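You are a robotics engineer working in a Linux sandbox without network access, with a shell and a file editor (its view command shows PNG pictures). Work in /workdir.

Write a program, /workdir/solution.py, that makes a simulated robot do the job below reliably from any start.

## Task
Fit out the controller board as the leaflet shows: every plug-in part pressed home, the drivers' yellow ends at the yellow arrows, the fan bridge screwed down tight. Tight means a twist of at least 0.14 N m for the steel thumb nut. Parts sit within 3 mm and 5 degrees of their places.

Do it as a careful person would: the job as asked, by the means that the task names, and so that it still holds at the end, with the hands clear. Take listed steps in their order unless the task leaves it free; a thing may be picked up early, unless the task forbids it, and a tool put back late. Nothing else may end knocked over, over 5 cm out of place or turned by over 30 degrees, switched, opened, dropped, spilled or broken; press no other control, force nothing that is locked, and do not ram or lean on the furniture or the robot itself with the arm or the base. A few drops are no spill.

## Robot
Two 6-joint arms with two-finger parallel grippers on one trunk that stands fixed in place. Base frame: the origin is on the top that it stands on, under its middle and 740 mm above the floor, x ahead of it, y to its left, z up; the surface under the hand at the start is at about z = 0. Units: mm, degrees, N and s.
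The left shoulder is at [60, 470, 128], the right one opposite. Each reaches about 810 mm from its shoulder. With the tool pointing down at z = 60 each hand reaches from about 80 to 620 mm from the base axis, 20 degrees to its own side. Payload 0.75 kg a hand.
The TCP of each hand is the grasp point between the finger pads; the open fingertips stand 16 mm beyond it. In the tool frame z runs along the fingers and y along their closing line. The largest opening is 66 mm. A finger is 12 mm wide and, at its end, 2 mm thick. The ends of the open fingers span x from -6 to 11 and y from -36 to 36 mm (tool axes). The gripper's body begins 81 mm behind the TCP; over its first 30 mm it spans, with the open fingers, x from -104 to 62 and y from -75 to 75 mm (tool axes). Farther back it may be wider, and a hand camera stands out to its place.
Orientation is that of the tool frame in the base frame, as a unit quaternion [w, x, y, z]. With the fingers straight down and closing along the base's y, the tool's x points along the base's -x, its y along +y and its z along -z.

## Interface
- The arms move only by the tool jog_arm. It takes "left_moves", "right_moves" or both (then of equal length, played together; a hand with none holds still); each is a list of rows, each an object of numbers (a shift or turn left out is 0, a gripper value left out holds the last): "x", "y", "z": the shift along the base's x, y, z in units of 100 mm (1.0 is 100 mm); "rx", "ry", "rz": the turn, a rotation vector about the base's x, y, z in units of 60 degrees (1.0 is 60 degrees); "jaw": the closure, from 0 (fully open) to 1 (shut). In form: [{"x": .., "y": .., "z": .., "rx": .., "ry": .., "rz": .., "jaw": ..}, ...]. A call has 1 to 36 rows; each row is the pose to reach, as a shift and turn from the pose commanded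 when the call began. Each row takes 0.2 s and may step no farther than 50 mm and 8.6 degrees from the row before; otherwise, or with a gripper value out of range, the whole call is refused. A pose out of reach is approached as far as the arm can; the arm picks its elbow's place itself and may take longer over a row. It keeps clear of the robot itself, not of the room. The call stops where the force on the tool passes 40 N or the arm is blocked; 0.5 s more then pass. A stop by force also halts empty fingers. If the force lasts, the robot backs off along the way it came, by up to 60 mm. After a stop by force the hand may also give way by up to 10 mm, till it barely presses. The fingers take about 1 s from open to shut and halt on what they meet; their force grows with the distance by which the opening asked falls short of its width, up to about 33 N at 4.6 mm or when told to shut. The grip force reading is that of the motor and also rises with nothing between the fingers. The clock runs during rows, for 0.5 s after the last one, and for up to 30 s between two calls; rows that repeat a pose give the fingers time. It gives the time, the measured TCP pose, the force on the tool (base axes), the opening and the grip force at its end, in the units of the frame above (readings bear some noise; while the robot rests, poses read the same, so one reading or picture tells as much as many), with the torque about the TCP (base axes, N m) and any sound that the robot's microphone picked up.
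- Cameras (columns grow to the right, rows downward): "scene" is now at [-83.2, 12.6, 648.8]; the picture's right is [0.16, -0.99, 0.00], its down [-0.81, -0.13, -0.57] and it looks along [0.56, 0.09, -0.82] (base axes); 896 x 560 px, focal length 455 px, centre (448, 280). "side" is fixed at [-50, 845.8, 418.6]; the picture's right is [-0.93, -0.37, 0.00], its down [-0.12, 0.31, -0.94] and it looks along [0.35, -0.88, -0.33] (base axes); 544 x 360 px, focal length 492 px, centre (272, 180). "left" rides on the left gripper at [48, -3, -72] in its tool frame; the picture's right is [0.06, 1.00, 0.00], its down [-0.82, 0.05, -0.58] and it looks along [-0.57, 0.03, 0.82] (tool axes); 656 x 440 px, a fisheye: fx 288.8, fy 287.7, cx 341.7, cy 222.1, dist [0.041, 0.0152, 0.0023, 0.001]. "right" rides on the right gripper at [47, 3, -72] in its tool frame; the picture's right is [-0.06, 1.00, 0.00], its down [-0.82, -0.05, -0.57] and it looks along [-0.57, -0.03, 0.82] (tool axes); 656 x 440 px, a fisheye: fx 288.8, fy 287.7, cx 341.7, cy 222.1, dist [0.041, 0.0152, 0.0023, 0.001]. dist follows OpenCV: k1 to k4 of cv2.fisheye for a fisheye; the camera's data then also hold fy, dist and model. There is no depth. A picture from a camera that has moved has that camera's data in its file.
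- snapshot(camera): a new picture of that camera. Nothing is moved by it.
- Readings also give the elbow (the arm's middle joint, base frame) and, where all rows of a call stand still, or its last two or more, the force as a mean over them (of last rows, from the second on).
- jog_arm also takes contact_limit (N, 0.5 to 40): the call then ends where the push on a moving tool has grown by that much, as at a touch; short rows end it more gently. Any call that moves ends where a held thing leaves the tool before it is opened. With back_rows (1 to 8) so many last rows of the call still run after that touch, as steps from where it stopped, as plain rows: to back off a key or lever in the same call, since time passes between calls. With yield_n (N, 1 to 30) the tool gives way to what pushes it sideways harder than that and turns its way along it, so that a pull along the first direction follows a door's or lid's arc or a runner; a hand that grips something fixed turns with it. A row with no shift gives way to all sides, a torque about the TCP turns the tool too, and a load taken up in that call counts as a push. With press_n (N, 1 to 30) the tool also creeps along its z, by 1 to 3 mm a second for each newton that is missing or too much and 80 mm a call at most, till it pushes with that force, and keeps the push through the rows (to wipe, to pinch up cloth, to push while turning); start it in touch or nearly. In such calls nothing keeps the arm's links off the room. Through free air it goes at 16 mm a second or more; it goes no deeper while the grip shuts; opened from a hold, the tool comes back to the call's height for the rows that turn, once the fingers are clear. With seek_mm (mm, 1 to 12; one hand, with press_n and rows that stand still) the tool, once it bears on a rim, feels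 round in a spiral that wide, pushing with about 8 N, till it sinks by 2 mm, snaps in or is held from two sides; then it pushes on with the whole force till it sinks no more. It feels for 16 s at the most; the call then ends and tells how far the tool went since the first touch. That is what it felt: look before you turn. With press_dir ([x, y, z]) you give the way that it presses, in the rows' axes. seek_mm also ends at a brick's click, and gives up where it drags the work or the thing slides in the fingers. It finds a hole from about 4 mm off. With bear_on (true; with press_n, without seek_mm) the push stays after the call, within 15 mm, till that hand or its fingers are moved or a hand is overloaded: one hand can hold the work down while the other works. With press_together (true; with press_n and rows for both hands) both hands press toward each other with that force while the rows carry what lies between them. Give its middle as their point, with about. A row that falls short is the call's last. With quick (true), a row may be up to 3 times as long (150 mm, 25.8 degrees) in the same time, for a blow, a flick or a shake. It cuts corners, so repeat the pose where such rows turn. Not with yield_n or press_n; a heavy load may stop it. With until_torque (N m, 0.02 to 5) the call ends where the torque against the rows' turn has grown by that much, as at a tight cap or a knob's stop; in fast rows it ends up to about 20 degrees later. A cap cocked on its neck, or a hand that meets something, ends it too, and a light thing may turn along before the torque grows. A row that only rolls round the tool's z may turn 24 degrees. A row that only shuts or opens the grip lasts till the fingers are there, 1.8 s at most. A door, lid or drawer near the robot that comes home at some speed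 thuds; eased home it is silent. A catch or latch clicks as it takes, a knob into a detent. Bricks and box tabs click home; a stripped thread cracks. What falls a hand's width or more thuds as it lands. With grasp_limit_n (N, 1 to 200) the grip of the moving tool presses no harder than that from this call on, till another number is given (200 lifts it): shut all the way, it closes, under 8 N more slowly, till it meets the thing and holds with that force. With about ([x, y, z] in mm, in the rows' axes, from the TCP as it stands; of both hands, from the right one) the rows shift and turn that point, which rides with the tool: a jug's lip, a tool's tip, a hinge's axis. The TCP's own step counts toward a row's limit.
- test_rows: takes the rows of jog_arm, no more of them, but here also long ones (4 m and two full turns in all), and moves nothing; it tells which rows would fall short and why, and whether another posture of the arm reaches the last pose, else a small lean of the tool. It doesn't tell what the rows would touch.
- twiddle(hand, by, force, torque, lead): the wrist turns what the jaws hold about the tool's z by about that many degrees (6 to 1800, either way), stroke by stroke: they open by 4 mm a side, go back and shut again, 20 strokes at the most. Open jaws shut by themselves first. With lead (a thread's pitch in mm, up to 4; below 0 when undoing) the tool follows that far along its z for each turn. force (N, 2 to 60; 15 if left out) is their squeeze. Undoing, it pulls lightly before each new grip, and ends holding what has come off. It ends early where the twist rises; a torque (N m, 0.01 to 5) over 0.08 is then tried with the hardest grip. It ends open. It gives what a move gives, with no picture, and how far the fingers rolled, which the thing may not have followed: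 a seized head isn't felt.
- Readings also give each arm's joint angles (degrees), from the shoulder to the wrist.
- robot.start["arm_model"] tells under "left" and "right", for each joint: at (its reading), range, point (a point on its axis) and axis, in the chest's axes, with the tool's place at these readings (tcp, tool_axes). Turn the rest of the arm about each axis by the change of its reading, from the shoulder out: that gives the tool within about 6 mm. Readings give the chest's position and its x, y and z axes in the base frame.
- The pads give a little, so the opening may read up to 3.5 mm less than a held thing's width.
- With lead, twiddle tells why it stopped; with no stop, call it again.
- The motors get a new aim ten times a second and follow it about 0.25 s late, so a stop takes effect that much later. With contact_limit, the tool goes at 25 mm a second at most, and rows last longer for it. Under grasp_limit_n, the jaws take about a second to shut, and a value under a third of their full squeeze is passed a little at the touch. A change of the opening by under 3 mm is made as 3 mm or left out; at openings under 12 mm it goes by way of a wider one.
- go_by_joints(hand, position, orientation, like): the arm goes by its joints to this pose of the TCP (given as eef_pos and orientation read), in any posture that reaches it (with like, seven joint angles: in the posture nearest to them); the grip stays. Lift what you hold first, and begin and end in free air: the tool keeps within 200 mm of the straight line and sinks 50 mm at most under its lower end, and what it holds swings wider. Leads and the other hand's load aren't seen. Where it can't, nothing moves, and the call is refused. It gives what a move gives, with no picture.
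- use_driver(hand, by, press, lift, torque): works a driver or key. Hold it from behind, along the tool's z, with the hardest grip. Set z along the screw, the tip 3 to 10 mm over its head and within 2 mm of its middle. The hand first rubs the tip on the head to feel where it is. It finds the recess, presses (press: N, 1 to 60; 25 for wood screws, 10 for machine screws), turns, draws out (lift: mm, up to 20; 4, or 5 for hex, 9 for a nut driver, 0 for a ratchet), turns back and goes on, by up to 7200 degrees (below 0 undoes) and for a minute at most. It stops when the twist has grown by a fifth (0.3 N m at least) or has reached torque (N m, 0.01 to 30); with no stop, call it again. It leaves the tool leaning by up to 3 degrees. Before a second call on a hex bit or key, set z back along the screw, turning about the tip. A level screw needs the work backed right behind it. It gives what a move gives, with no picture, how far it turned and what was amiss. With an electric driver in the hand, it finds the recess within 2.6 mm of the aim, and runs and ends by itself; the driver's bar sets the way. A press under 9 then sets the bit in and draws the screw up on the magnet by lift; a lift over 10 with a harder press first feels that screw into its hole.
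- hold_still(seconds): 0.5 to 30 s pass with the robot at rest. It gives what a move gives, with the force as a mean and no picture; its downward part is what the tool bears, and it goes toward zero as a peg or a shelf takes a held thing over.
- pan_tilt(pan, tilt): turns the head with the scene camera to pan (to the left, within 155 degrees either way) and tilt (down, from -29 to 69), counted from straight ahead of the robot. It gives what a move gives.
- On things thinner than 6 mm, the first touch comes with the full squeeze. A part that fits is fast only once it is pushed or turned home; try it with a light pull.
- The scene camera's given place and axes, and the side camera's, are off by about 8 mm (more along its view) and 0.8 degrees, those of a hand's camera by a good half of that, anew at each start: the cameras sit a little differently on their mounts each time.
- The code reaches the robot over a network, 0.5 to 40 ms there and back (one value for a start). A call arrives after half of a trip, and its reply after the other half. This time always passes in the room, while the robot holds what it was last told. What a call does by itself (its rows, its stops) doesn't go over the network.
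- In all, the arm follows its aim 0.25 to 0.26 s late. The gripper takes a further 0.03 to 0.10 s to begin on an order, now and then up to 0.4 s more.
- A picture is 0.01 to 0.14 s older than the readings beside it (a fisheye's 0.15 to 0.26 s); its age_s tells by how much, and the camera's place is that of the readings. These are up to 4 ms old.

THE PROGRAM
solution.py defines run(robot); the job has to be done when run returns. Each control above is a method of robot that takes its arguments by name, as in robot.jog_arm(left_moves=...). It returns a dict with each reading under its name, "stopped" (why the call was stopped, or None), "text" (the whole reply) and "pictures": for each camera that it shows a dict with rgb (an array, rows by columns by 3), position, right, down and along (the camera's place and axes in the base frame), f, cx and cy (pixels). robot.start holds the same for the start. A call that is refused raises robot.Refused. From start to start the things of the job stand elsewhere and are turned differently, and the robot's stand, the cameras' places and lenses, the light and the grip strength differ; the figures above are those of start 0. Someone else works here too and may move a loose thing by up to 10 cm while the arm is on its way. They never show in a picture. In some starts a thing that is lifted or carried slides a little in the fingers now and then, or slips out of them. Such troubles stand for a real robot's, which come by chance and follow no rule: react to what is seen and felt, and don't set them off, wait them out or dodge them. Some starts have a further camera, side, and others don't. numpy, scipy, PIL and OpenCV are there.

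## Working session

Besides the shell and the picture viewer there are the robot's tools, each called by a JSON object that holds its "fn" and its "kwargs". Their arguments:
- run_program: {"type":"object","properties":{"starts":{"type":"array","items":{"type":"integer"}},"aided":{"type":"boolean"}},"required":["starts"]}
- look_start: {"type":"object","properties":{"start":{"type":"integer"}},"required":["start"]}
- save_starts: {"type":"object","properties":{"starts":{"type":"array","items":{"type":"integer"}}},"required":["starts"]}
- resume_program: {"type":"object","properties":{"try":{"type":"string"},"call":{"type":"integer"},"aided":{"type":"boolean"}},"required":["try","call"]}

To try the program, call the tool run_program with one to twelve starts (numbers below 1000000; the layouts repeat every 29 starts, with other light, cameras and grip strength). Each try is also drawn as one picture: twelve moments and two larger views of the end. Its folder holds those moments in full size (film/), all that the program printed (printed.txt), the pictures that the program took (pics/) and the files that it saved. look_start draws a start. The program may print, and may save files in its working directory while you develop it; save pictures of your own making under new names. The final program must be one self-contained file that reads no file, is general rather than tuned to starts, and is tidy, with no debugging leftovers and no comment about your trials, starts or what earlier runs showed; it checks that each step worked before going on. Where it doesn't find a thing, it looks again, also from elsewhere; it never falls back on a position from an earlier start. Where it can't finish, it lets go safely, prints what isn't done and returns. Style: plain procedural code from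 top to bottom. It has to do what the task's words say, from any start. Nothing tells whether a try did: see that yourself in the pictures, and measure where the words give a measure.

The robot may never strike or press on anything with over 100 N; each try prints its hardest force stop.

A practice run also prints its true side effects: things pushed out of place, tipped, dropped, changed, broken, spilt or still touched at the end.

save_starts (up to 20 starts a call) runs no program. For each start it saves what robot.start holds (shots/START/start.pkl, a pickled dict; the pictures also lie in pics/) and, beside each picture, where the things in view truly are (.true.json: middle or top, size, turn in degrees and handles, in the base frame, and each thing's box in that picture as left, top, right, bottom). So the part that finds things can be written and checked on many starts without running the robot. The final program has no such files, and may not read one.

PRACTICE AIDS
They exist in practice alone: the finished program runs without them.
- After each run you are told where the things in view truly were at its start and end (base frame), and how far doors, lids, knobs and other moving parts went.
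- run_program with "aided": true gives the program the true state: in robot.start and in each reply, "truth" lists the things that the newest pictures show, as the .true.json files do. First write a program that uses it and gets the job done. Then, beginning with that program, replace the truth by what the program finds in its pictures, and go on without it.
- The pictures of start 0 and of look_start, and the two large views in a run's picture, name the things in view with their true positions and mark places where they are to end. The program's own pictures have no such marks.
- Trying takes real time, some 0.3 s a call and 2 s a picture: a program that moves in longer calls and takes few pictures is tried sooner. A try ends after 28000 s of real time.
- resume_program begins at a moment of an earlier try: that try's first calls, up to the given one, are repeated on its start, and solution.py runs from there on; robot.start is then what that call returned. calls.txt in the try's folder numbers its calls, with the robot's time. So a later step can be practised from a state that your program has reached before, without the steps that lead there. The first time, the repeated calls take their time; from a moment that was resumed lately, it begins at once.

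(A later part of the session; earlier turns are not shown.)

```bash
cd /workdir && cat src/h_move.py src/i_room.py src/j_travel.py
```

```text
# ---------------------------------------------------------------- moving the arms

TIP = np.array([3.2, 0, 16.3])
ROW_MM, ROW_DEGREES, ROW_COUNT = 46, 8.2, 36


def take_reply(job, reply):
    job.reply = reply
    for arm in job.arms.values():
        readings = np.delete(reply[arm.hand + "_joint angles"], 2)
        arm.joints = joints_for(arm, read_tool(reply, arm.hand), arm.senses * readings + arm.zeros)
        arm.gap = reply[arm.hand + "_finger_gap"]
    return reply


def between(first, last, share):
    return nudged(first, share * step_between(first, last))


def play(job, arm, commands, jaw=None, **options):
    """Sends commanded poses as rows, split where they step too far. Returns the last reply."""
    poses = [arm.command]
    for command in commands:
        first = poses[-1]
        count = int(max(distance(first, command) / ROW_MM, angle_between(first, command) / ROW_DEGREES)) + 1
        poses += [between(first, command, k / count) for k in range(1, count + 1)]
    arm.jaw = arm.jaw if jaw is None else jaw
    for first in range(1, len(poses), ROW_COUNT):
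        batch = poses[first:first + ROW_COUNT]
        steps = [step_between(arm.command, command) / np.repeat([100, np.radians(60)], 3) for command in batch]
        rows = [dict(zip(("x", "y", "z", "rx", "ry", "rz"), step.tolist())) for step in steps]
        if jaw is not None:
            rows[0]["jaw"] = float(jaw)
        reply = take_reply(job, job.robot.jog_arm(**{arm.hand + "_moves": rows}, **options))
        arm.command = batch[-1]
        if reply["stopped"] or "press_n" in options:
            log(job, "stop", arm.hand, reply["stopped"], reply[arm.hand + "_contact_force"])  # dev
            rejoin(job, arm)
            return reply
    return reply


def resting_command(arm):
    """The command at which the joints have no pull to leave their places."""
    return chain(arm, arm.joints + arm.leads[:, 0])[0]


def send_joints(job, arm, aim):
    """Asks for a move by the joints. Returns the reply, or None if the robot refuses it."""
    command = chain(arm, aim)[0]
    x, y, z, w = Rotation.from_matrix(command[:3, :3]).as_quat()
    try:
        reply = job.robot.go_by_joints(hand=arm.hand, position=command[:3, 3].tolist(), orientation=[w, x, y, z],
                                       like=np.insert(arm.senses * (aim - arm.zeros), 2, 0).tolist())
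    except job.robot.Refused:
        return None
    arm.command, arm.in_step = (read_tool(reply, arm.hand), False) if reply["stopped"] else (command, True)
    return take_reply(job, reply)


def rejoin(job, arm):
    """Makes the commanded pose a known one again after a stop."""
    if not send_joints(job, arm, arm.joints + arm.leads[:, 0]):
        arm.command, arm.in_step = read_tool(job.reply, arm.hand), False


def swing(job, arm, joints, rest=True):
    """Moves by the joints, or by rows along the same way where that is refused. Returns whether it got there."""
    first = arm.joints
    sides = np.sign(joints - first) * (np.abs(joints - first) > 0.3)
    reply = send_joints(job, arm, joints + arm.leads[:, 0] + sides * arm.leads[:, 1])
    if reply is None:
        reply = drive(job, arm, np.linspace(first, joints, int(np.abs(joints - first).max() / 4) + 2)[1:])
    elif rest and not reply["stopped"]:
        reply = play(job, arm, [chain(arm, joints + arm.leads[:, 0])[0]])
        learn_leads(arm, first, joints, sides * (np.abs(joints - first) > 3), 0.2)
    if reply["stopped"]: log(job, "swing stopped", arm.hand, reply["stopped"])  # dev
    return not reply["stopped"]


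def learn_leads(arm, first, wanted, sides, noise=0.08):
    """Updates, for each joint, how far it sags and how far friction holds it back."""
    for joint, side in enumerate(sides):
        doubt = arm.lead_doubts[joint]
        doubt += np.diag([0.3, 0.1]) ** 2 * min(1, 0.01 + np.abs(wanted - first).max() / 90) * FRICTION[joint]
        if side:
            along = np.array([1, side])
            gain = doubt @ along / (along @ doubt @ along + noise ** 2)
            arm.leads[joint] += gain * np.clip(wanted[joint] - arm.joints[joint], -1, 1)
            doubt -= np.outer(gain, along @ doubt)


def drive(job, arm, path, jaw=None, holds=2, touching=False, **options):
    """Takes the joints along a path of readings, aiming each past its friction, and lets them rest at the end."""
    first = arm.joints
    aims, last, sides = [], first, np.zeros(6)
    for joints in path:
        moved = np.abs(joints - last) > 0.025
        sides, last = np.where(moved, np.sign(joints - last), sides), np.where(moved, joints, last)
        aims.append(joints + arm.leads[:, 0] + sides * arm.leads[:, 1])
    aims += aims[-1:] * holds + [path[-1] + arm.leads[:, 0]]
    reply = play(job, arm, [chain(arm, aim)[0] for aim in aims], jaw, **options)
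    if arm.in_step and holds and not touching and not reply["stopped"]:
        learn_leads(arm, first, path[-1], sides)
    return reply


def line_path(arm, joints, tool, step):
    """Joint readings that take the tool straight from where it is at joints to a pose."""
    first, path = tool_at(arm, joints), [joints]
    count = int(max(distance(first, tool) / step, angle_between(first, tool) / 7)) + 1
    for k in range(1, count + 1):
        path.append(joints_to(arm, between(first, tool, k / count), path[-1]))
    return path[1:]


def tip_miss(arm, tool):
    return carry(tool_at(arm), TIP) - carry(tool, TIP)


def settle(job, arm, tool, within, tries=4):
    """Brings the fingertips to a pose to within so many mm, by small corrections."""
    for _ in range(tries):
        open("settle.txt", "a").write("%s %d %.2f %s dq %s leads %s\n" % (arm.hand, _, norm(tip_miss(arm, tool)), tip_miss(arm, tool), joints_to(arm, tool, arm.joints) - arm.joints, arm.leads.T.ravel()))  # dev
        if norm(tip_miss(arm, tool)) < within and angle_between(tool_at(arm), tool) < 0.5 + within / 2:
            break
        drive(job, arm, line_path(arm, arm.joints, tool, 6))


def glide(job, arm, tool, step=12, **options):
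    """Takes the tool along a straight line, so many mm a row."""
    return drive(job, arm, line_path(arm, arm.joints, tool, step), **options)


def set_jaws(job, arm, opening):
    if arm.jaw != 1 - opening / FULL_GAP:
        play(job, arm, [arm.command], 1 - opening / FULL_GAP)


# ---------------------------------------------------------------- the room that a hand needs and has

MAP_CORNER, MAP_SIZE = np.array([-150, -450]), (900, 1200)
MARGINS = (0.6, 1.5, 3, 12)
STRAY_HEIGHT = 22
BODY = planes_of([box((-104, 66), (-76, 76), (-200, -81), "finger"), box((-50, 50), (-50, 50), (-300, -200), "finger")])


def skin(solids, spacing):
    """Points on the sides of solids, in rings that lie closer where a solid is narrow."""
    points = []
    for solid in solids:
        share, length = 0, norm(solid.upper[0] - solid.lower[0])
        while share < 1:
            ring = solid.lower + share * (solid.upper - solid.lower)
            step = spacing * np.clip(norm(ring[2] - ring[0]) / 25, 0.45, 1.2)
            for a, b in zip(ring, np.roll(ring, -1, 0)):
                points += list(np.linspace(a, b, int(norm(b - a) / step) + 1, endpoint=False))
            share += step / length
    return np.array(points)


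FINGER_SKIN = skin(finger_solids(1), 4.5)
BODY_SKIN = np.array([(x, y, z) for x in np.linspace(-104, 66, 10) for y in np.linspace(-76, 76, 9)
                      for z in np.linspace(-81, -200, 6) if z == -81 or abs(y) == 76 or x in (-104, 66)]
                     + [(x, y, z) for x in (-45, 45) for y in (-45, 45) for z in (-230, -260, -295)])


def finger_points(gaps, reach=100):
    """Points on both fingers, up to reach behind the tips, in the tool's frame for each opening."""
    points = FINGER_SKIN[FINGER_SKIN[:, 2] > TIP[2] - reach] + np.multiply.outer(np.asarray(gaps) / 2, Y)[..., None, :]
    return np.concatenate([points, points * [1, -1, 1]], -2)


def carry_each(poses, points):
    return points @ np.swapaxes(poses[..., :3, :3], -1, -2) + poses[..., None, :3, 3]


def relief(things):
    """Maps of how high things stand, one mm a cell, widened by each of the margins. The widest allows for stray parts."""
    heights = np.zeros(MAP_SIZE, np.float32)
    for thing in things:
        for solid, planes in zip(thing.shape.firm, thing.shape.bulk.planes):
            corners = carry(thing.pose, np.r_[solid.lower, solid.upper])[:, :2] - MAP_CORNER
            low = np.clip(np.floor(corners.min(0)), 0, MAP_SIZE).astype(int)
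            high = np.clip(np.ceil(corners.max(0)) + 1, 0, MAP_SIZE).astype(int)
            normals = planes[:, :3] @ thing.pose[:3, :3].T
            rises = np.where(np.abs(normals[:, 2]) < 1e-4, 1e-4, normals[:, 2])
            cells = np.moveaxis(np.mgrid[low[0]:high[0], low[1]:high[1]], 0, 2) + MAP_CORNER
            levels = (planes[:, 3] + normals @ thing.pose[:3, 3] - cells @ normals[:, :2].T) / rises
            top, bottom = levels[..., rises > 0].min(2), levels[..., rises < 0].max(2)
            window = heights[low[0]:high[0], low[1]:high[1]]
            np.maximum(window, np.where(top >= bottom, top, 0), out=window)
    discs = [(np.hypot(*np.mgrid[-int(m) - 1:int(m) + 2, -int(m) - 1:int(m) + 2]) <= m + 0.45).astype(np.uint8) for m in MARGINS]
    maps = [cv2.dilate(heights, disc) for disc in discs]
    return [*maps[:-1], np.maximum(maps[-1], STRAY_HEIGHT)]


def headroom(heights, points):
    """How far the lowest of each set of points lies over a map of heights."""
    cells = np.clip(np.rint(points[..., :2] - MAP_CORNER).astype(np.int32), 0, np.array(MAP_SIZE) - 1)
    return (points[..., 2] - heights[cells[..., 0], cells[..., 1]]).min(-1)


def side_room(maps, points):
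    """The widest margin that each set of points keeps from things; below zero by as much as it sinks into them."""
    room = np.minimum(headroom(maps[0], points) - 0.7, 0)
    for margin, heights in zip(MARGINS[:3], maps):
        room = np.where(headroom(heights, points) >= 0.7, margin, room)
    return room


def hand_headroom(maps, tools, gap, carried=np.zeros((0, 3))):
    """How far a hand, and points that it carries, stay over things and a wide margin round them."""
    return headroom(maps[-1], carry_each(tools, np.r_[finger_points(gap)[::5], BODY_SKIN, carried]))


def hands_apart(tool, gap, tools, gaps, reach=45):
    """How far the fingers of hands at some poses stay from those of another hand, up to reach behind their tips."""
    relative = inverse(tool) @ tools
    rooms = []
    for points, width in ((carry_each(relative, finger_points(gaps, reach)), gap),
                          (carry_each(inverse(relative), finger_points(gap, reach)), np.reshape(gaps, (-1, 1)))):
        points[..., 1] = np.abs(points[..., 1]) - width / 2
        rooms.append(clearance(FINGERS[1].bulk, points.reshape(-1, 3)).reshape(len(tools), -1).min(1))
    return np.minimum(*rooms)


def bodies_apart(tool, tools):
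    """How far hands at some poses stay from the body of another hand, and it from theirs."""
    points = np.r_[BODY_SKIN, finger_points(30)[::9]]
    return np.minimum(*(clearance(BODY, carry_each(relative, points).reshape(-1, 3)).reshape(len(tools), -1).min(1)
                        for relative in (inverse(tool) @ tools, inverse(tools) @ tool)))


# ---------------------------------------------------------------- ways to grip a part

# The blocks by which each kind of part may be pinched, as ranges of x, y and z.
GRIP_BLOCKS = {"driver": [((-4.5, 9.4), (-6.35, 6.35), (4.05, 17)), ((-10.2, 10.2), (-7.6, 7.6), (0, 4.05))],
               "red fuse": [((-2.4, 2.4), (-9.5, 9.5), (0, 12.2))], "blue fuse": [((-2.4, 2.4), (-9.5, 9.5), (0, 12.2))],
               "relay": [((-7.6, 7.6), (-11.5, 11.5), (0, 24.8))], "memory stick": [((-4, 4), (-8.3, 8.3), (0.8, 33.8))],
               "nut": [((-9.8, 9.8), (-9.8, 9.8), (4, 13.1))], "bridge": [((-19.6, 19.6), (-19.6, 19.6), (6, 21))],
               **{name: [((-5.9, 5.9), (-width / 2, width / 2), (0, 13.9)), ((-3.2, 3.2), (0.4 - width / 2, width / 2 - 0.4), (-8.1, 0))]
                  for name, width in PLUG_WIDTHS.items()}}
# The blocks by which some may be pinched from end to end, where their sides cannot be got at.
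END_BLOCKS = {"red fuse": ((-2.3, 2.3), (-5.5, 5.5), (-6.8, 12.2)), "blue fuse": ((-2.3, 2.3), (-5.5, 5.5), (-6.8, 12.2)),
              **{name: ((-3.2, 3.2), (0.4 - width / 2, width / 2 - 0.4), (-8.1, 13.9)) for name, width in PLUG_WIDTHS.items()}}
PAD = np.array([(x, 0, TIP[2] - depth) for depth in (0, 1.4, 2.8, 4.2, 5.6) for x in TIP[0] + np.linspace(-4.5, 4.5, 10)])


def select(record, index):
    return Record(**{name: column[index] for name, column in vars(record).items()})


def room_on_part(shape, tools, widths):
    """How far the fingers stay from sinking into the part that they pinch, there and on their way in."""
    points = finger_points(widths, 22)[:, ::2] * [1.15, 1, 1] - [0.5, 0, 0]
    points = np.concatenate([points + back * Z for back in (1, -5, -11)], 1)
    return clearance(shape.bulk, carry_each(tools, points).reshape(-1, 3)).reshape(len(tools), -1).min(1)


@functools.cache
def grips_of(kind):
    """Tool poses in a part's frame at which the fingertips can pinch it, with its width there and how well it is held."""
    tools, widths, holds = [], [], []
    pinches = [(ranges, closing) for ranges in GRIP_BLOCKS[kind] for closing in (0, 1)]
    for ranges, closing in pinches + [(ranges, 2) for name, ranges in END_BLOCKS.items() if name == kind]:
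        face, across = np.array(ranges, float), np.delete(np.arange(3), closing)
        if kind == "nut":
            face[across[0]] = -2.6, 2.6
        spots = np.tile(face.mean(1), (49, 1))
        spots[:, across] = np.reshape(np.meshgrid(*np.linspace(face[across, 0] + 0.8, face[across, 1] - 0.8, 7).T), (2, -1)).T
        for angle, side in itertools.product(range(0, 360, 15), (1, -1)):
            approach = turn_about(np.eye(3)[closing], angle) @ -np.eye(3)[across[1]]
            turn = frame(approach, np.cross(side * np.eye(3)[closing], approach))
            pads = spots[:, None] + (PAD - TIP) @ turn.T
            inside = np.clip(np.minimum(pads - face[:, 0], face[:, 1] - pads)[..., across].min(2) + 0.5, 0, 1)
            tips = inside.reshape(49, 5, 10)[:, 0] * inside.reshape(49, 5, 10)[:, 2]
            lever = np.abs(tips @ (PAD[:10, 0] - TIP[0])) / (tips.sum(1) + 1e-6)
            for index in np.nonzero(tips.sum(1) > 3)[0]:
                tools.append(pose(turn, spots[index] - turn @ TIP))
                widths.append(np.ptp(face[closing]))
                holds.append(np.sqrt(inside[index].mean()) - 0.08 * lever[index] - 0.25 * (closing == 2))
    grips = Record(tools=np.array(tools), widths=np.array(widths), holds=np.array(holds))
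    grips = select(grips, in_batches(functools.partial(room_on_part, SHAPES[kind]), 200, grips.tools, grips.widths) > -0.2)
    if kind == "nut":
        turns = np.array([pose(turn_about(Z, angle)) for angle in (0, 30, 60)])
        grips = Record(tools=(turns[:, None] @ grips.tools).reshape(-1, 4, 4), widths=np.tile(grips.widths, 3), holds=np.tile(grips.holds, 3))
    return grips


def turning_grips():
    """Grips with a nut's axis on the tool's axis, so that the wrist can turn it."""
    heights = np.tile([5.0, 6.5, 8.0], 24)
    tools = [pose(turn_about(Z, 15 * (k // 3)) @ frame(-Z, X), (0, 0, height + TIP[2])) for k, height in enumerate(heights)]
    return Record(tools=np.array(tools), widths=np.full(72, 19.6), holds=1.3 - heights / 14)


# ---------------------------------------------------------------- getting from place to place

UPRIGHT_WRIST = np.array([0, 0, 0, 0, 60, 0])
DETOURS = np.array([(turn, -rise, 0, 0, 0, 0) for turn, rise in ((0, 0), (0, 5), (0, 10), (0, 18), (0, 30), (16, 12), (-16, 12))])


def obstacle(solids, place):
    return Record(kind="obstacle", pose=place, shape=Record(firm=solids, bulk=planes_of(solids)))


def ramp(xs, ys, zs, inset):
    return loft(box(xs, ys, zs, "paper").lower, box(np.add(xs, (inset, -inset)), np.add(ys, (inset, -inset)), zs, "paper").upper, "paper")


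def surroundings(job, board):
    """What the hands keep away from without looking: the robot itself and all that lies beside the board's work place."""
    robot = [cylinder(0, 0, 54, (0, 30), "black"), cylinder(0, 0, 36, (0, 150), "black"),
             loft(box((-150, 32), (-28, 28), (110, 110), "black").lower, box((-150, -140), (-28, 28), (560, 560), "black").lower, "black")]
    for arm in job.arms.values():
        robot += [cylinder(*arm.shoulder[:2], 104, (0, 25), "black"), cylinder(*arm.shoulder[:2], 60, (0, 175), "black")]
    beside = [ramp((-90, 100), (-600, -297), (0, 50), 8), ramp((-180, -60), (-600, -286), (0, 40), 10),
              box((-200, 222), (365, 600), (0, 35), "paper"), box((-60, 50), (390, 520), (0, 108), "paper")]
    return [obstacle(robot, np.eye(4)), obstacle(beside, board), obstacle(leaflet_solids(), board @ shift(192, 450, 0))]


def room_maps(job, *without):
    things = [thing for thing in job.things if not any(thing is other for other in without)]
    return relief([*job.surroundings, *things] + [job.board] * (job.board is not None))


def carried_points(arm):
    return carry(arm.held.in_hand, arm.held.shape.edges.points[::6]) if arm.held else np.zeros((0, 3))


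def way_is_clear(job, arm, maps, stops):
    """Whether the hand passes over all things and by the other hand, going by its joints from stop to stop."""
    path = np.concatenate([np.linspace(a, b, int(np.abs((b - a) / [2, 2, 2, 4, 4, 8]).max()) + 2) for a, b in zip(stops, stops[1:])])
    tools = np.array([model_camera(arm, joints)[0] for joints in path]) @ arm.grip
    other = other_arm(job, arm)
    rooms = np.minimum(hand_headroom(maps, tools, arm.gap, carried_points(arm)), bodies_apart(tool_at(other), tools) - 10)
    near = norm(tools[:, :3, 3] - tool_at(other)[:3, 3], axis=1) < 160
    if near.any():
        rooms[near] = np.minimum(rooms[near], hands_apart(tool_at(other), other.gap, tools[near], np.full(near.sum(), arm.gap), 100) - 14)
    leaving = norm(tools[:, :3, 3] - tools[0, :3, 3], axis=1) < 25
    return (rooms > np.where(leaving, min(rooms[0] - 2, 3), 3)).all()


def route(job, arm, maps, goal):
    """Stops on a clear way to these joints, or None. The shoulder lifts and turns the arm as far as is needed."""
    ends = arm.joints, goal
    detours = [[detour for detour in DETOURS if way_is_clear(job, arm, maps, [end, end + detour][::order])] for end, order in zip(ends, (1, -1))] \
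        if not way_is_clear(job, arm, maps, ends) else [DETOURS[:1]] * 2
    for pair in sorted(itertools.product(*detours), key=lambda pair: np.abs(pair).sum())[:60]:
        stops = [end + detour for end, detour in zip(ends, pair) if detour.any()] + [goal]
        if way_is_clear(job, arm, maps, [arm.joints, *stops]):
            return stops


def travel(job, arm, maps, goal):
    """Takes an arm to these joints by a clear way, sending the other one home if it is in the way."""
    stops, other = route(job, arm, maps, goal), other_arm(job, arm)
    if stops is None and not other.held and np.abs(other.joints - other.home).max() > 5:
        go_home(job, other, maps)
        stops = route(job, arm, maps, goal)
    return stops is not None and follow(job, arm, stops)


def follow(job, arm, stops):
    return all(swing(job, arm, joints, rest=joints is stops[-1]) for joints in stops)


def go_home(job, arm, maps):
    stops = route(job, arm, maps, arm.home)
    return stops is not None and follow(job, arm, stops)


def viewing_poses(arm, target, reach, headings, slopes, raised=15):
    """The tool poses at which the camera sees target from this far, raised degrees above the picture's middle.

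    It looks toward each heading (degrees about z), each slope (degrees) away from straight down."""
    turns = np.array([turn_about(Z, heading) @ turn_about(Y, -slope) @ frame(-Z, Y) for heading in headings for slope in slopes])
    return np.array([pose(turn @ turn_about(X, -raised), target - reach * turn[:, 2]) for turn in turns]) @ arm.grip


def look_at(job, arm, maps, target, reach, heading, slope=20, leeway=40):
    """A view of target from about this side, or None if the hand cannot get there."""
    turns, leans = np.linspace(-leeway, leeway, 2 * (leeway // 20) + 1), np.array([0, -8, 8, -16, 16, 26])
    tools = viewing_poses(arm, target, reach, heading + turns, slope + leans)
    joints = joints_to(arm, tools, UPRIGHT_WRIST)
    costs = np.add.outer(np.abs(turns), 1.5 * np.abs(leans)).ravel()
    costs[(joint_room(arm, joints) < 3) | (hand_headroom(maps, tools, arm.gap, carried_points(arm)) < 8)] = np.inf
    for index in np.argsort(costs)[:3]:
        if costs[index] < np.inf and travel(job, arm, maps, joints[index]):
            return look(job, arm)
```

```bash
cd /workdir && cat src/c_arm.py src/g_look.py src/k_survey.py
```

```text
# ---------------------------------------------------------------- the arms: geometry and calibration

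JOINT_AXES = np.array([-Z, Y, Y, -X, Y, -X])
TOOL_TURN = np.array([-Z, Y, X]).T
FULL_GAP = 66.0
# How far off may be: six joint zeros and two sags (degrees), the arm's foot and its camera's mount (mm, radians).
ERROR_SPREAD = np.array([1.0, 0.7, 0.7, 3, 3, 3, 0.5, 0.5, 8, 8, 2, 0.004, 0.004, 0.002, 3, 3, 7, 0.008, 0.008, 0.008])
FRICTION = np.array([0.2, 1.0, 0.42, 0.4, 0.28, 0.3])
MODEL_NOISE = np.array([0.7, 0.7, 0.7, 0.003, 0.003, 0.003])


def read_tool(reply, hand):
    w, x, y, z = reply[hand + "_orientation"]
    return pose(Rotation.from_quat([x, y, z, w]).as_matrix(), reply[hand + "_eef_pos"])


def read_camera(picture):
    axes = np.array([picture["right"], picture["down"], picture["along"]]).T
    return pose(Rotation.from_matrix(axes).as_matrix(), picture["position"])


def make_arm(start, hand):
    model = start["arm_model"][hand]
    chest = pose(np.array(start["chest axes"]).T, start["chest position"])
    shoulder, elbow, wrist, tcp = carry(chest, [model["point"][1], model["point"][3], model["point"][5], model["tcp"]])
    arm = Record(hand=hand, shoulder=shoulder, links=[0, norm(elbow - shoulder), norm(wrist - elbow), 0, 0, norm(tcp - wrist)],
                 errors=np.zeros(len(ERROR_SPREAD)), doubt=np.diag(ERROR_SPREAD ** 2), sightings=[], fix=None, held=None, failures=[],
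                 command=read_tool(start, hand), gap=start[hand + "_finger_gap"], jaw=0.0,
                 in_step=False, leads=np.c_[[0, -0.5, -0.4, 0, -0.1, 0], FRICTION],
                 lead_doubts=np.array([np.diag([0.5, 0.3]) ** 2 * friction for friction in FRICTION]))
    readings, ranges = np.delete(model["at"], 2), np.delete(model["range"], 2, 0)
    arm.joints = joints_for(arm, arm.command, readings)
    arm.senses = np.sign(np.sum(np.delete(model["axis"], 2, 0) @ chest[:3, :3].T * chain(arm, arm.joints)[2], 1))
    arm.zeros = arm.joints - arm.senses * readings
    arm.limits = np.sort(arm.senses[:, None] * ranges, 1) + arm.zeros[:, None]
    arm.home = np.array([15 * np.sign(shoulder[1]), -88, 85, 0, 93, 15 * np.sign(shoulder[1])])
    arm.mount = inverse(arm.command) @ read_camera(start["pictures"][hand])
    arm.grip = inverse(arm.mount)
    return arm


def chain(arm, joints):
    """The tool's pose at these joint angles, with each joint's place and axis."""
    turn, point, points, axes = np.eye(3), arm.shoulder, [], []
    for axis, angle, link in zip(JOINT_AXES, joints, arm.links):
        points.append(point)
        axes.append(turn @ axis)
        turn = turn @ turn_about(axis, angle)
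        point = point + link * turn[:, 0]
    return pose(turn @ TOOL_TURN, point), np.array(points), np.array(axes)


def joints_for(arm, tools, like):
    """The joint angles for tool poses, in the posture nearest to like; nan where it is too far."""
    _, upper, fore, _, _, hand = arm.links
    x, y, z = np.moveaxis(tools[..., :3, 3] - hand * tools[..., :3, 2] - arm.shoulder, -1, 0)
    bend = (x * x + y * y + z * z - upper ** 2 - fore ** 2) / (2 * upper * fore)
    waist, elbow = np.arctan2(y, x), np.arccos(np.where(np.abs(bend) <= 1, bend, np.nan))
    lift = -np.arctan2(z, np.hypot(x, y)) - np.arctan2(fore * np.sin(elbow), upper + fore * bend)
    across = np.stack([-np.sin(waist), np.cos(waist), 0 * waist], -1)
    along = np.cos(lift + elbow)[..., None] * np.cross(across, Z) - np.sin(lift + elbow)[..., None] * Z
    rest = np.stack([along, across, np.cross(along, across)], -2) @ tools[..., :3, :3] @ TOOL_TURN.T
    joints = np.degrees(np.stack([-waist, lift, elbow, np.arctan2(-rest[..., 1, 0], -rest[..., 2, 0]),
                                  np.arccos(np.clip(rest[..., 0, 0], -1, 1)), np.arctan2(-rest[..., 0, 1], rest[..., 0, 2])], -1))
    flipped = wrapped(joints * [1, 1, 1, 1, -1, 1] + [0, 0, 0, 180, 0, 180])
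    ways = [np.abs(posture - like)[..., 3:5].sum(-1, keepdims=True) for posture in (joints, flipped)]
    return np.where(ways[1] < ways[0], flipped, joints)


def wrapped(degrees):
    return (degrees + 180) % 360 - 180


def sags(joints):
    """How strongly gravity bends the shoulder and the elbow, roughly from 0 to 1."""
    upper, fore = np.cos(np.radians([joints[..., 1], joints[..., 1] + joints[..., 2]]))
    return np.stack([0.55 * upper + 0.45 * fore, fore], -1)


def joint_errors(arm, joints):
    return arm.errors[:6] + (arm.errors[6:8] * sags(joints)) @ np.eye(2, 6, 1)


def true_foot(arm):
    return shift(*arm.shoulder) @ nudged(np.eye(4), arm.errors[8:14]) @ shift(*-arm.shoulder)


def true_mount(arm):
    return arm.mount @ nudged(np.eye(4), arm.errors[14:])


def model_camera(arm, joints):
    """Where the hand's camera truly is at these joint readings, and how each of the arm's errors nudges it."""
    tool, points, axes = chain(arm, joints + joint_errors(arm, joints))
    camera = true_foot(arm) @ tool @ true_mount(arm)
    by_joint = np.radians(np.c_[np.cross(axes, camera[:3, 3] - points), axes])
    by_foot = np.r_[np.eye(3, 6), np.c_[np.cross(np.eye(3), camera[:3, 3] - arm.shoulder), np.eye(3)]]
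    return camera, np.r_[by_joint, by_joint[1:3] * sags(joints)[:, None], by_foot, np.kron(np.eye(2), camera[:3, :3].T)].T


def calibrate(arm, rounds):
    """Fits the arm's errors to the places at which its camera has found itself."""
    for _ in range(rounds):
        matrix, pull = np.diag(ERROR_SPREAD ** -2), -arm.errors * ERROR_SPREAD ** -2
        for sighting in arm.sightings:
            camera, moves = model_camera(arm, sighting.joints)
            miss = step_between(camera, sighting.pose)
            weighted = moves.T @ sighting.certainty / np.sqrt(1 + (miss @ sighting.certainty @ miss) / 30)
            matrix, pull = matrix + weighted @ moves, pull + weighted @ miss
        arm.doubt = inverse(matrix)
        arm.errors = arm.errors + arm.doubt @ pull


def local_fix(arm, camera):
    """What the last picture showed the model to be off by, fading with the way from where it was taken."""
    if arm.fix is None:
        return np.zeros(6)
    return arm.fix.step * np.exp(-(distance(camera, arm.fix.camera) / 150) ** 2 - (angle_between(camera, arm.fix.camera) / 45) ** 2)


def tool_at(arm, joints=None):
    """The true pose of the tool at some joint readings, by default the present ones."""
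    camera = model_camera(arm, arm.joints if joints is None else joints)[0]
    return nudged(camera, local_fix(arm, camera)) @ arm.grip


def joints_to(arm, tools, like):
    """The joint readings at which the tool truly has these poses."""
    cameras = tools @ inverse(arm.grip)
    if cameras.ndim == 2:
        cameras = nudged(cameras, -local_fix(arm, cameras))
    joints = joints_for(arm, inverse(true_foot(arm)) @ cameras @ inverse(true_mount(arm)), like)
    return joints - joint_errors(arm, joints)


def joint_room(arm, joints):
    """How many degrees are left to the nearest joint limit or to a straight elbow or wrist; below zero out of reach."""
    room = np.minimum(joints - arm.limits[:, 0] - [0, 0, 27, 0, 0, 0], arm.limits[:, 1] - joints).min(-1)
    return np.nan_to_num(np.minimum(room, np.abs(joints[..., 4]) - 14), nan=-99)


def fingers_at(tool, gap):
    return [Record(kind="finger", shape=FINGERS[side], pose=tool @ shift(0, side * gap / 2, 0)) for side in (1, -1)]


# ---------------------------------------------------------------- taking pictures with the hands

@functools.cache
def field_of_view(height, width, x, y, radius):
    rows, columns = np.indices((height, width))
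    inside = (np.minimum(rows, height - 1 - rows) > 2) & (np.minimum(columns, width - 1 - columns) > 2)
    return (inside & (np.hypot(columns - x, rows - y) < radius)).astype(np.float32)


def make_view(picture, camera):
    """A picture with its colours balanced on the mat."""
    lens = Record(focal=np.array([picture["f"], picture.get("fy", picture["f"])]),
                  centre=np.array([picture["cx"], picture["cy"]]), dist=picture.get("dist"))
    image = picture["rgb"].astype(np.float32)
    field = field_of_view(*image.shape[:2], *lens.centre, np.inf if lens.dist is None else 1.11 * lens.focal[0])
    valid = field > 0
    mat = (mat_mask(image) > 0) & valid
    gains = PAINT_COLOURS[0] / np.median(image[mat], 0) if mat.sum() > 3000 else np.ones(3)
    noise = 1.5 * np.median(np.abs(image - blur(image, 1.0))[valid]) * gains.mean()
    balanced = (image * gains).astype(np.float32)
    return Record(lens=lens, pose=camera, valid=field, fingers=[], grain=0.3 + 0.03 * noise,
                  smooth=cv2.convertScaleAbs(blur(balanced, 0.55 + 0.08 * noise)), sharp=blur(balanced, 0.5))


def edges_met(view, thing):
    edges = visible_edges(view, thing, [])
    return np.mean(edge_terms(view, thing.pose, edges, 2)[1]) if len(edges.index) > 30 else 0


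def locate(view, doubt, origin, board, others):
    """Corrects a view's pose, known to within doubt, by the grid and the board. Returns what they tell of it."""
    guess, prior = view.pose, inverse(doubt)
    marks = grid_marks(view)
    spread = np.sqrt(np.trace(doubt[3:, 3:]) / 3)
    if spread > 0.009 and len(marks.rays) > 25:
        view.pose, lines = grid_lock(view, marks, 1.2 * spread)
        step = step_between(guess, view.pose)
        likely = doubt[:2, 2:] @ np.linalg.solve(doubt[2:, 2:], step[2:])
        view.pose[:2, 3] += likely + (origin - lines - likely + GRID_PITCH / 2) % GRID_PITCH - GRID_PITCH / 2
        if board is not None:
            view.pose = max((shift(x, y, 0) @ view.pose for x in (0, -GRID_PITCH, GRID_PITCH) for y in (0, -GRID_PITCH, GRID_PITCH)),
                            key=lambda camera: edges_met(Record(**{**vars(view), "pose": camera}), board))
        marks = grid_marks(view)
    for number, reach in enumerate((8, 5, 3, 2, 1.5, 1.2)):
        misses, moves = grid_terms(view.pose, marks, origin)
        weights = marks.strengths * tapered(misses, 1.2 * reach) / 0.5 ** 2
        view.marks_met = np.sum(np.abs(misses) < 1), len(misses)
        matrix, pull = moves.T * weights @ moves, -moves.T * weights @ misses
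        if board is not None and number > 1:
            if number % 2 == 0:
                edges = visible_edges(view, board, others)
            if len(edges.index) > 10:
                misses, weights, moves = edge_terms(view, board.pose, edges, reach)
                moves[:, 3:] += np.cross(board.pose[:3, 3] - view.pose[:3, 3], moves[:, :3])
                weighted = moves.T * weights * tapered(misses, 1.2 * reach) / 0.7 ** 2
                matrix, pull = matrix + weighted @ moves, pull - weighted @ misses
        view.pose = nudged(view.pose, np.linalg.solve(matrix + prior, pull + prior @ step_between(view.pose, guess)))
    return matrix


def look(job, arm):
    """A picture of a hand's camera, with the camera's true pose. The arm's model learns from it."""
    picture = job.robot.snapshot(camera=arm.hand)["pictures"][arm.hand]
    arm.joints = joints_for(arm, read_camera(picture) @ inverse(arm.mount), arm.joints)
    camera, moves = model_camera(arm, arm.joints)
    view = make_view(picture, camera)
    view.hand, view.gap, view.joints, view.picture = arm.hand, arm.gap, arm.joints, picture  # dev
    view.fingers = fingers_at(camera @ arm.grip, arm.gap)
    if job.grid is None:
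        view.pose, job.grid = grid_lock(view, grid_marks(view), 0.06)
    doubt = moves @ arm.doubt @ moves.T + np.diag((1.5 * MODEL_NOISE) ** 2)
    certainty = locate(view, doubt, job.grid, job.board, job.things + in_hands(job, arm))
    met, count = view.marks_met
    view.located = met > 0.6 * count and np.linalg.eigvalsh(certainty * np.outer(MODEL_NOISE, MODEL_NOISE))[0] > 0.5
    if met <= 0.6 * count:
        view.pose = tool_at(arm) @ inverse(arm.grip)
    if view.located:
        sighting = Record(joints=arm.joints, pose=view.pose, certainty=inverse(inverse(certainty) + np.diag(MODEL_NOISE ** 2)))
        arm.sightings = arm.sightings[:20] + arm.sightings[20:][-30:] + [sighting]
        calibrate(arm, 3 if len(arm.sightings) < 8 else 1)
        camera = model_camera(arm, arm.joints)[0]
    arm.fix = Record(camera=camera, step=step_between(camera, view.pose))
    view.tool = view.pose @ arm.grip
    view.fingers = fingers_at(view.tool, arm.gap)
    return view


def other_arm(job, arm):
    return job.arms["left" if arm.hand == "right" else "right"]


def in_hands(job, arm):
    """The other hand's fingers and what either hand holds, where they now are."""
    other = other_arm(job, arm)
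    held = [make_thing(one.held.kind, tool_at(one) @ one.held.in_hand) for one in (arm, other) if one.held]
    return fingers_at(tool_at(other), other.gap) + held


def find_fingers(arm, views):
    """Measures where the fingers are in the camera's frame, from their outline in some views."""
    tool = inverse(true_mount(arm))
    prior = np.diag(np.repeat([1.0, 0.006], 3) ** -2)
    first = tool
    for reach in (6, 4, 3, 2, 1.5):
        matrix, pull = prior, prior @ step_between(tool, first)
        for view in views:
            level = Record(**{**vars(view), "pose": shift(0, 0, 500), "fingers": []})
            for finger in fingers_at(level.pose @ tool, view.gap):
                edges = visible_edges(level, finger, [])
                misses, weights, moves = edge_terms(level, finger.pose, edges, reach)
                moves[:, 3:] += np.cross(finger.pose[:3, 3] - level.pose[:3, 3] - tool[:3, 3], moves[:, :3])
                outline = (edges.own.sum(0) == 1) & (edges.points[:, 2] > -25)
                weighted = moves.T * weights * outline * tapered(misses, 1.2 * reach) / len(views)
                matrix, pull = matrix + weighted @ moves, pull + weighted @ misses
        tool = nudged(tool, np.linalg.solve(matrix, pull))
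    arm.grip = tool


# ---------------------------------------------------------------- surveying the work place

# Where each hand looks in the survey, from the board's middle, and toward which heading.
SURVEY = {"left": [(0, 0, 0), (140, 170, 50), (20, 190, 100), (-130, 130, 60), (-30, 120, -130), (-150, -20, -170),
                   (-40, -120, -100), (110, -70, -50), (150, 60, 10), (10, 20, -90)],
          "right": [(0, -150, 90), (-140, -170, 160), (-30, -130, 170), (130, -180, 50), (120, -210, -10), (-100, -200, -60),
                    (10, -190, 10)]}


def glance(job):
    """The board's place as the head's camera shows it. The arms are lifted aside first."""
    for arm in job.arms.values():
        follow(job, arm, [arm.home])
    take_reply(job, job.robot.pan_tilt(pan=22, tilt=58))
    take_reply(job, job.robot.hold_still(seconds=0.5))
    picture = job.robot.snapshot(camera="scene")["pictures"]["scene"]
    return place_of_board([make_view(picture, read_camera(picture))])


def survey(job, arm, place, turn):
    """Views of the mat from high above, each turned by so many degrees from its usual heading."""
    maps = relief([*job.surroundings, obstacle([box((-300, 230), (-320, 400), (0, 70), "mat")], place),
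                   obstacle(leaflet_solids(), place @ shift(185, 0, 0))])
    views = [look_at(job, arm, maps, carry(place, (x, y, 0)), 230, heading + turn) for x, y, heading in SURVEY[arm.hand]]
    go_home(job, arm, maps)
    return [view for view in views if view and view.marks_met[0] > 0.6 * view.marks_met[1]]


def first_survey(job):
    """Calibrates both arms and finds the board. Returns the views."""
    place, views = glance(job), []
    job.surroundings = surroundings(job, place)
    for arm in job.arms.values():
        own = survey(job, arm, place, 0)
        find_fingers(arm, own[-5:])
        views += own
        job.board = best_fit([make_thing("board", place_of_board(views))], views, [], ON_THE_MAT)
    job.surroundings = surroundings(job, job.board.pose)
    return views


def take_stock(job, views):
    """Makes the list of things anew: the fitted parts, and the fixtures and loose parts that the views show."""
    job.things = job.fitted + find_fixtures(job, views)
    wanted = [kind for kind, _ in job.tasks]
    for thing in job.fitted:
        wanted.remove(thing.kind)
    job.things += find_parts(job, views, wanted)
    log(job, "stock", [(thing.kind, round(getattr(thing, "trust", 0), 2), check(job, thing)) for thing in job.things if thing.kind in PART_SOLIDS])  # dev
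```

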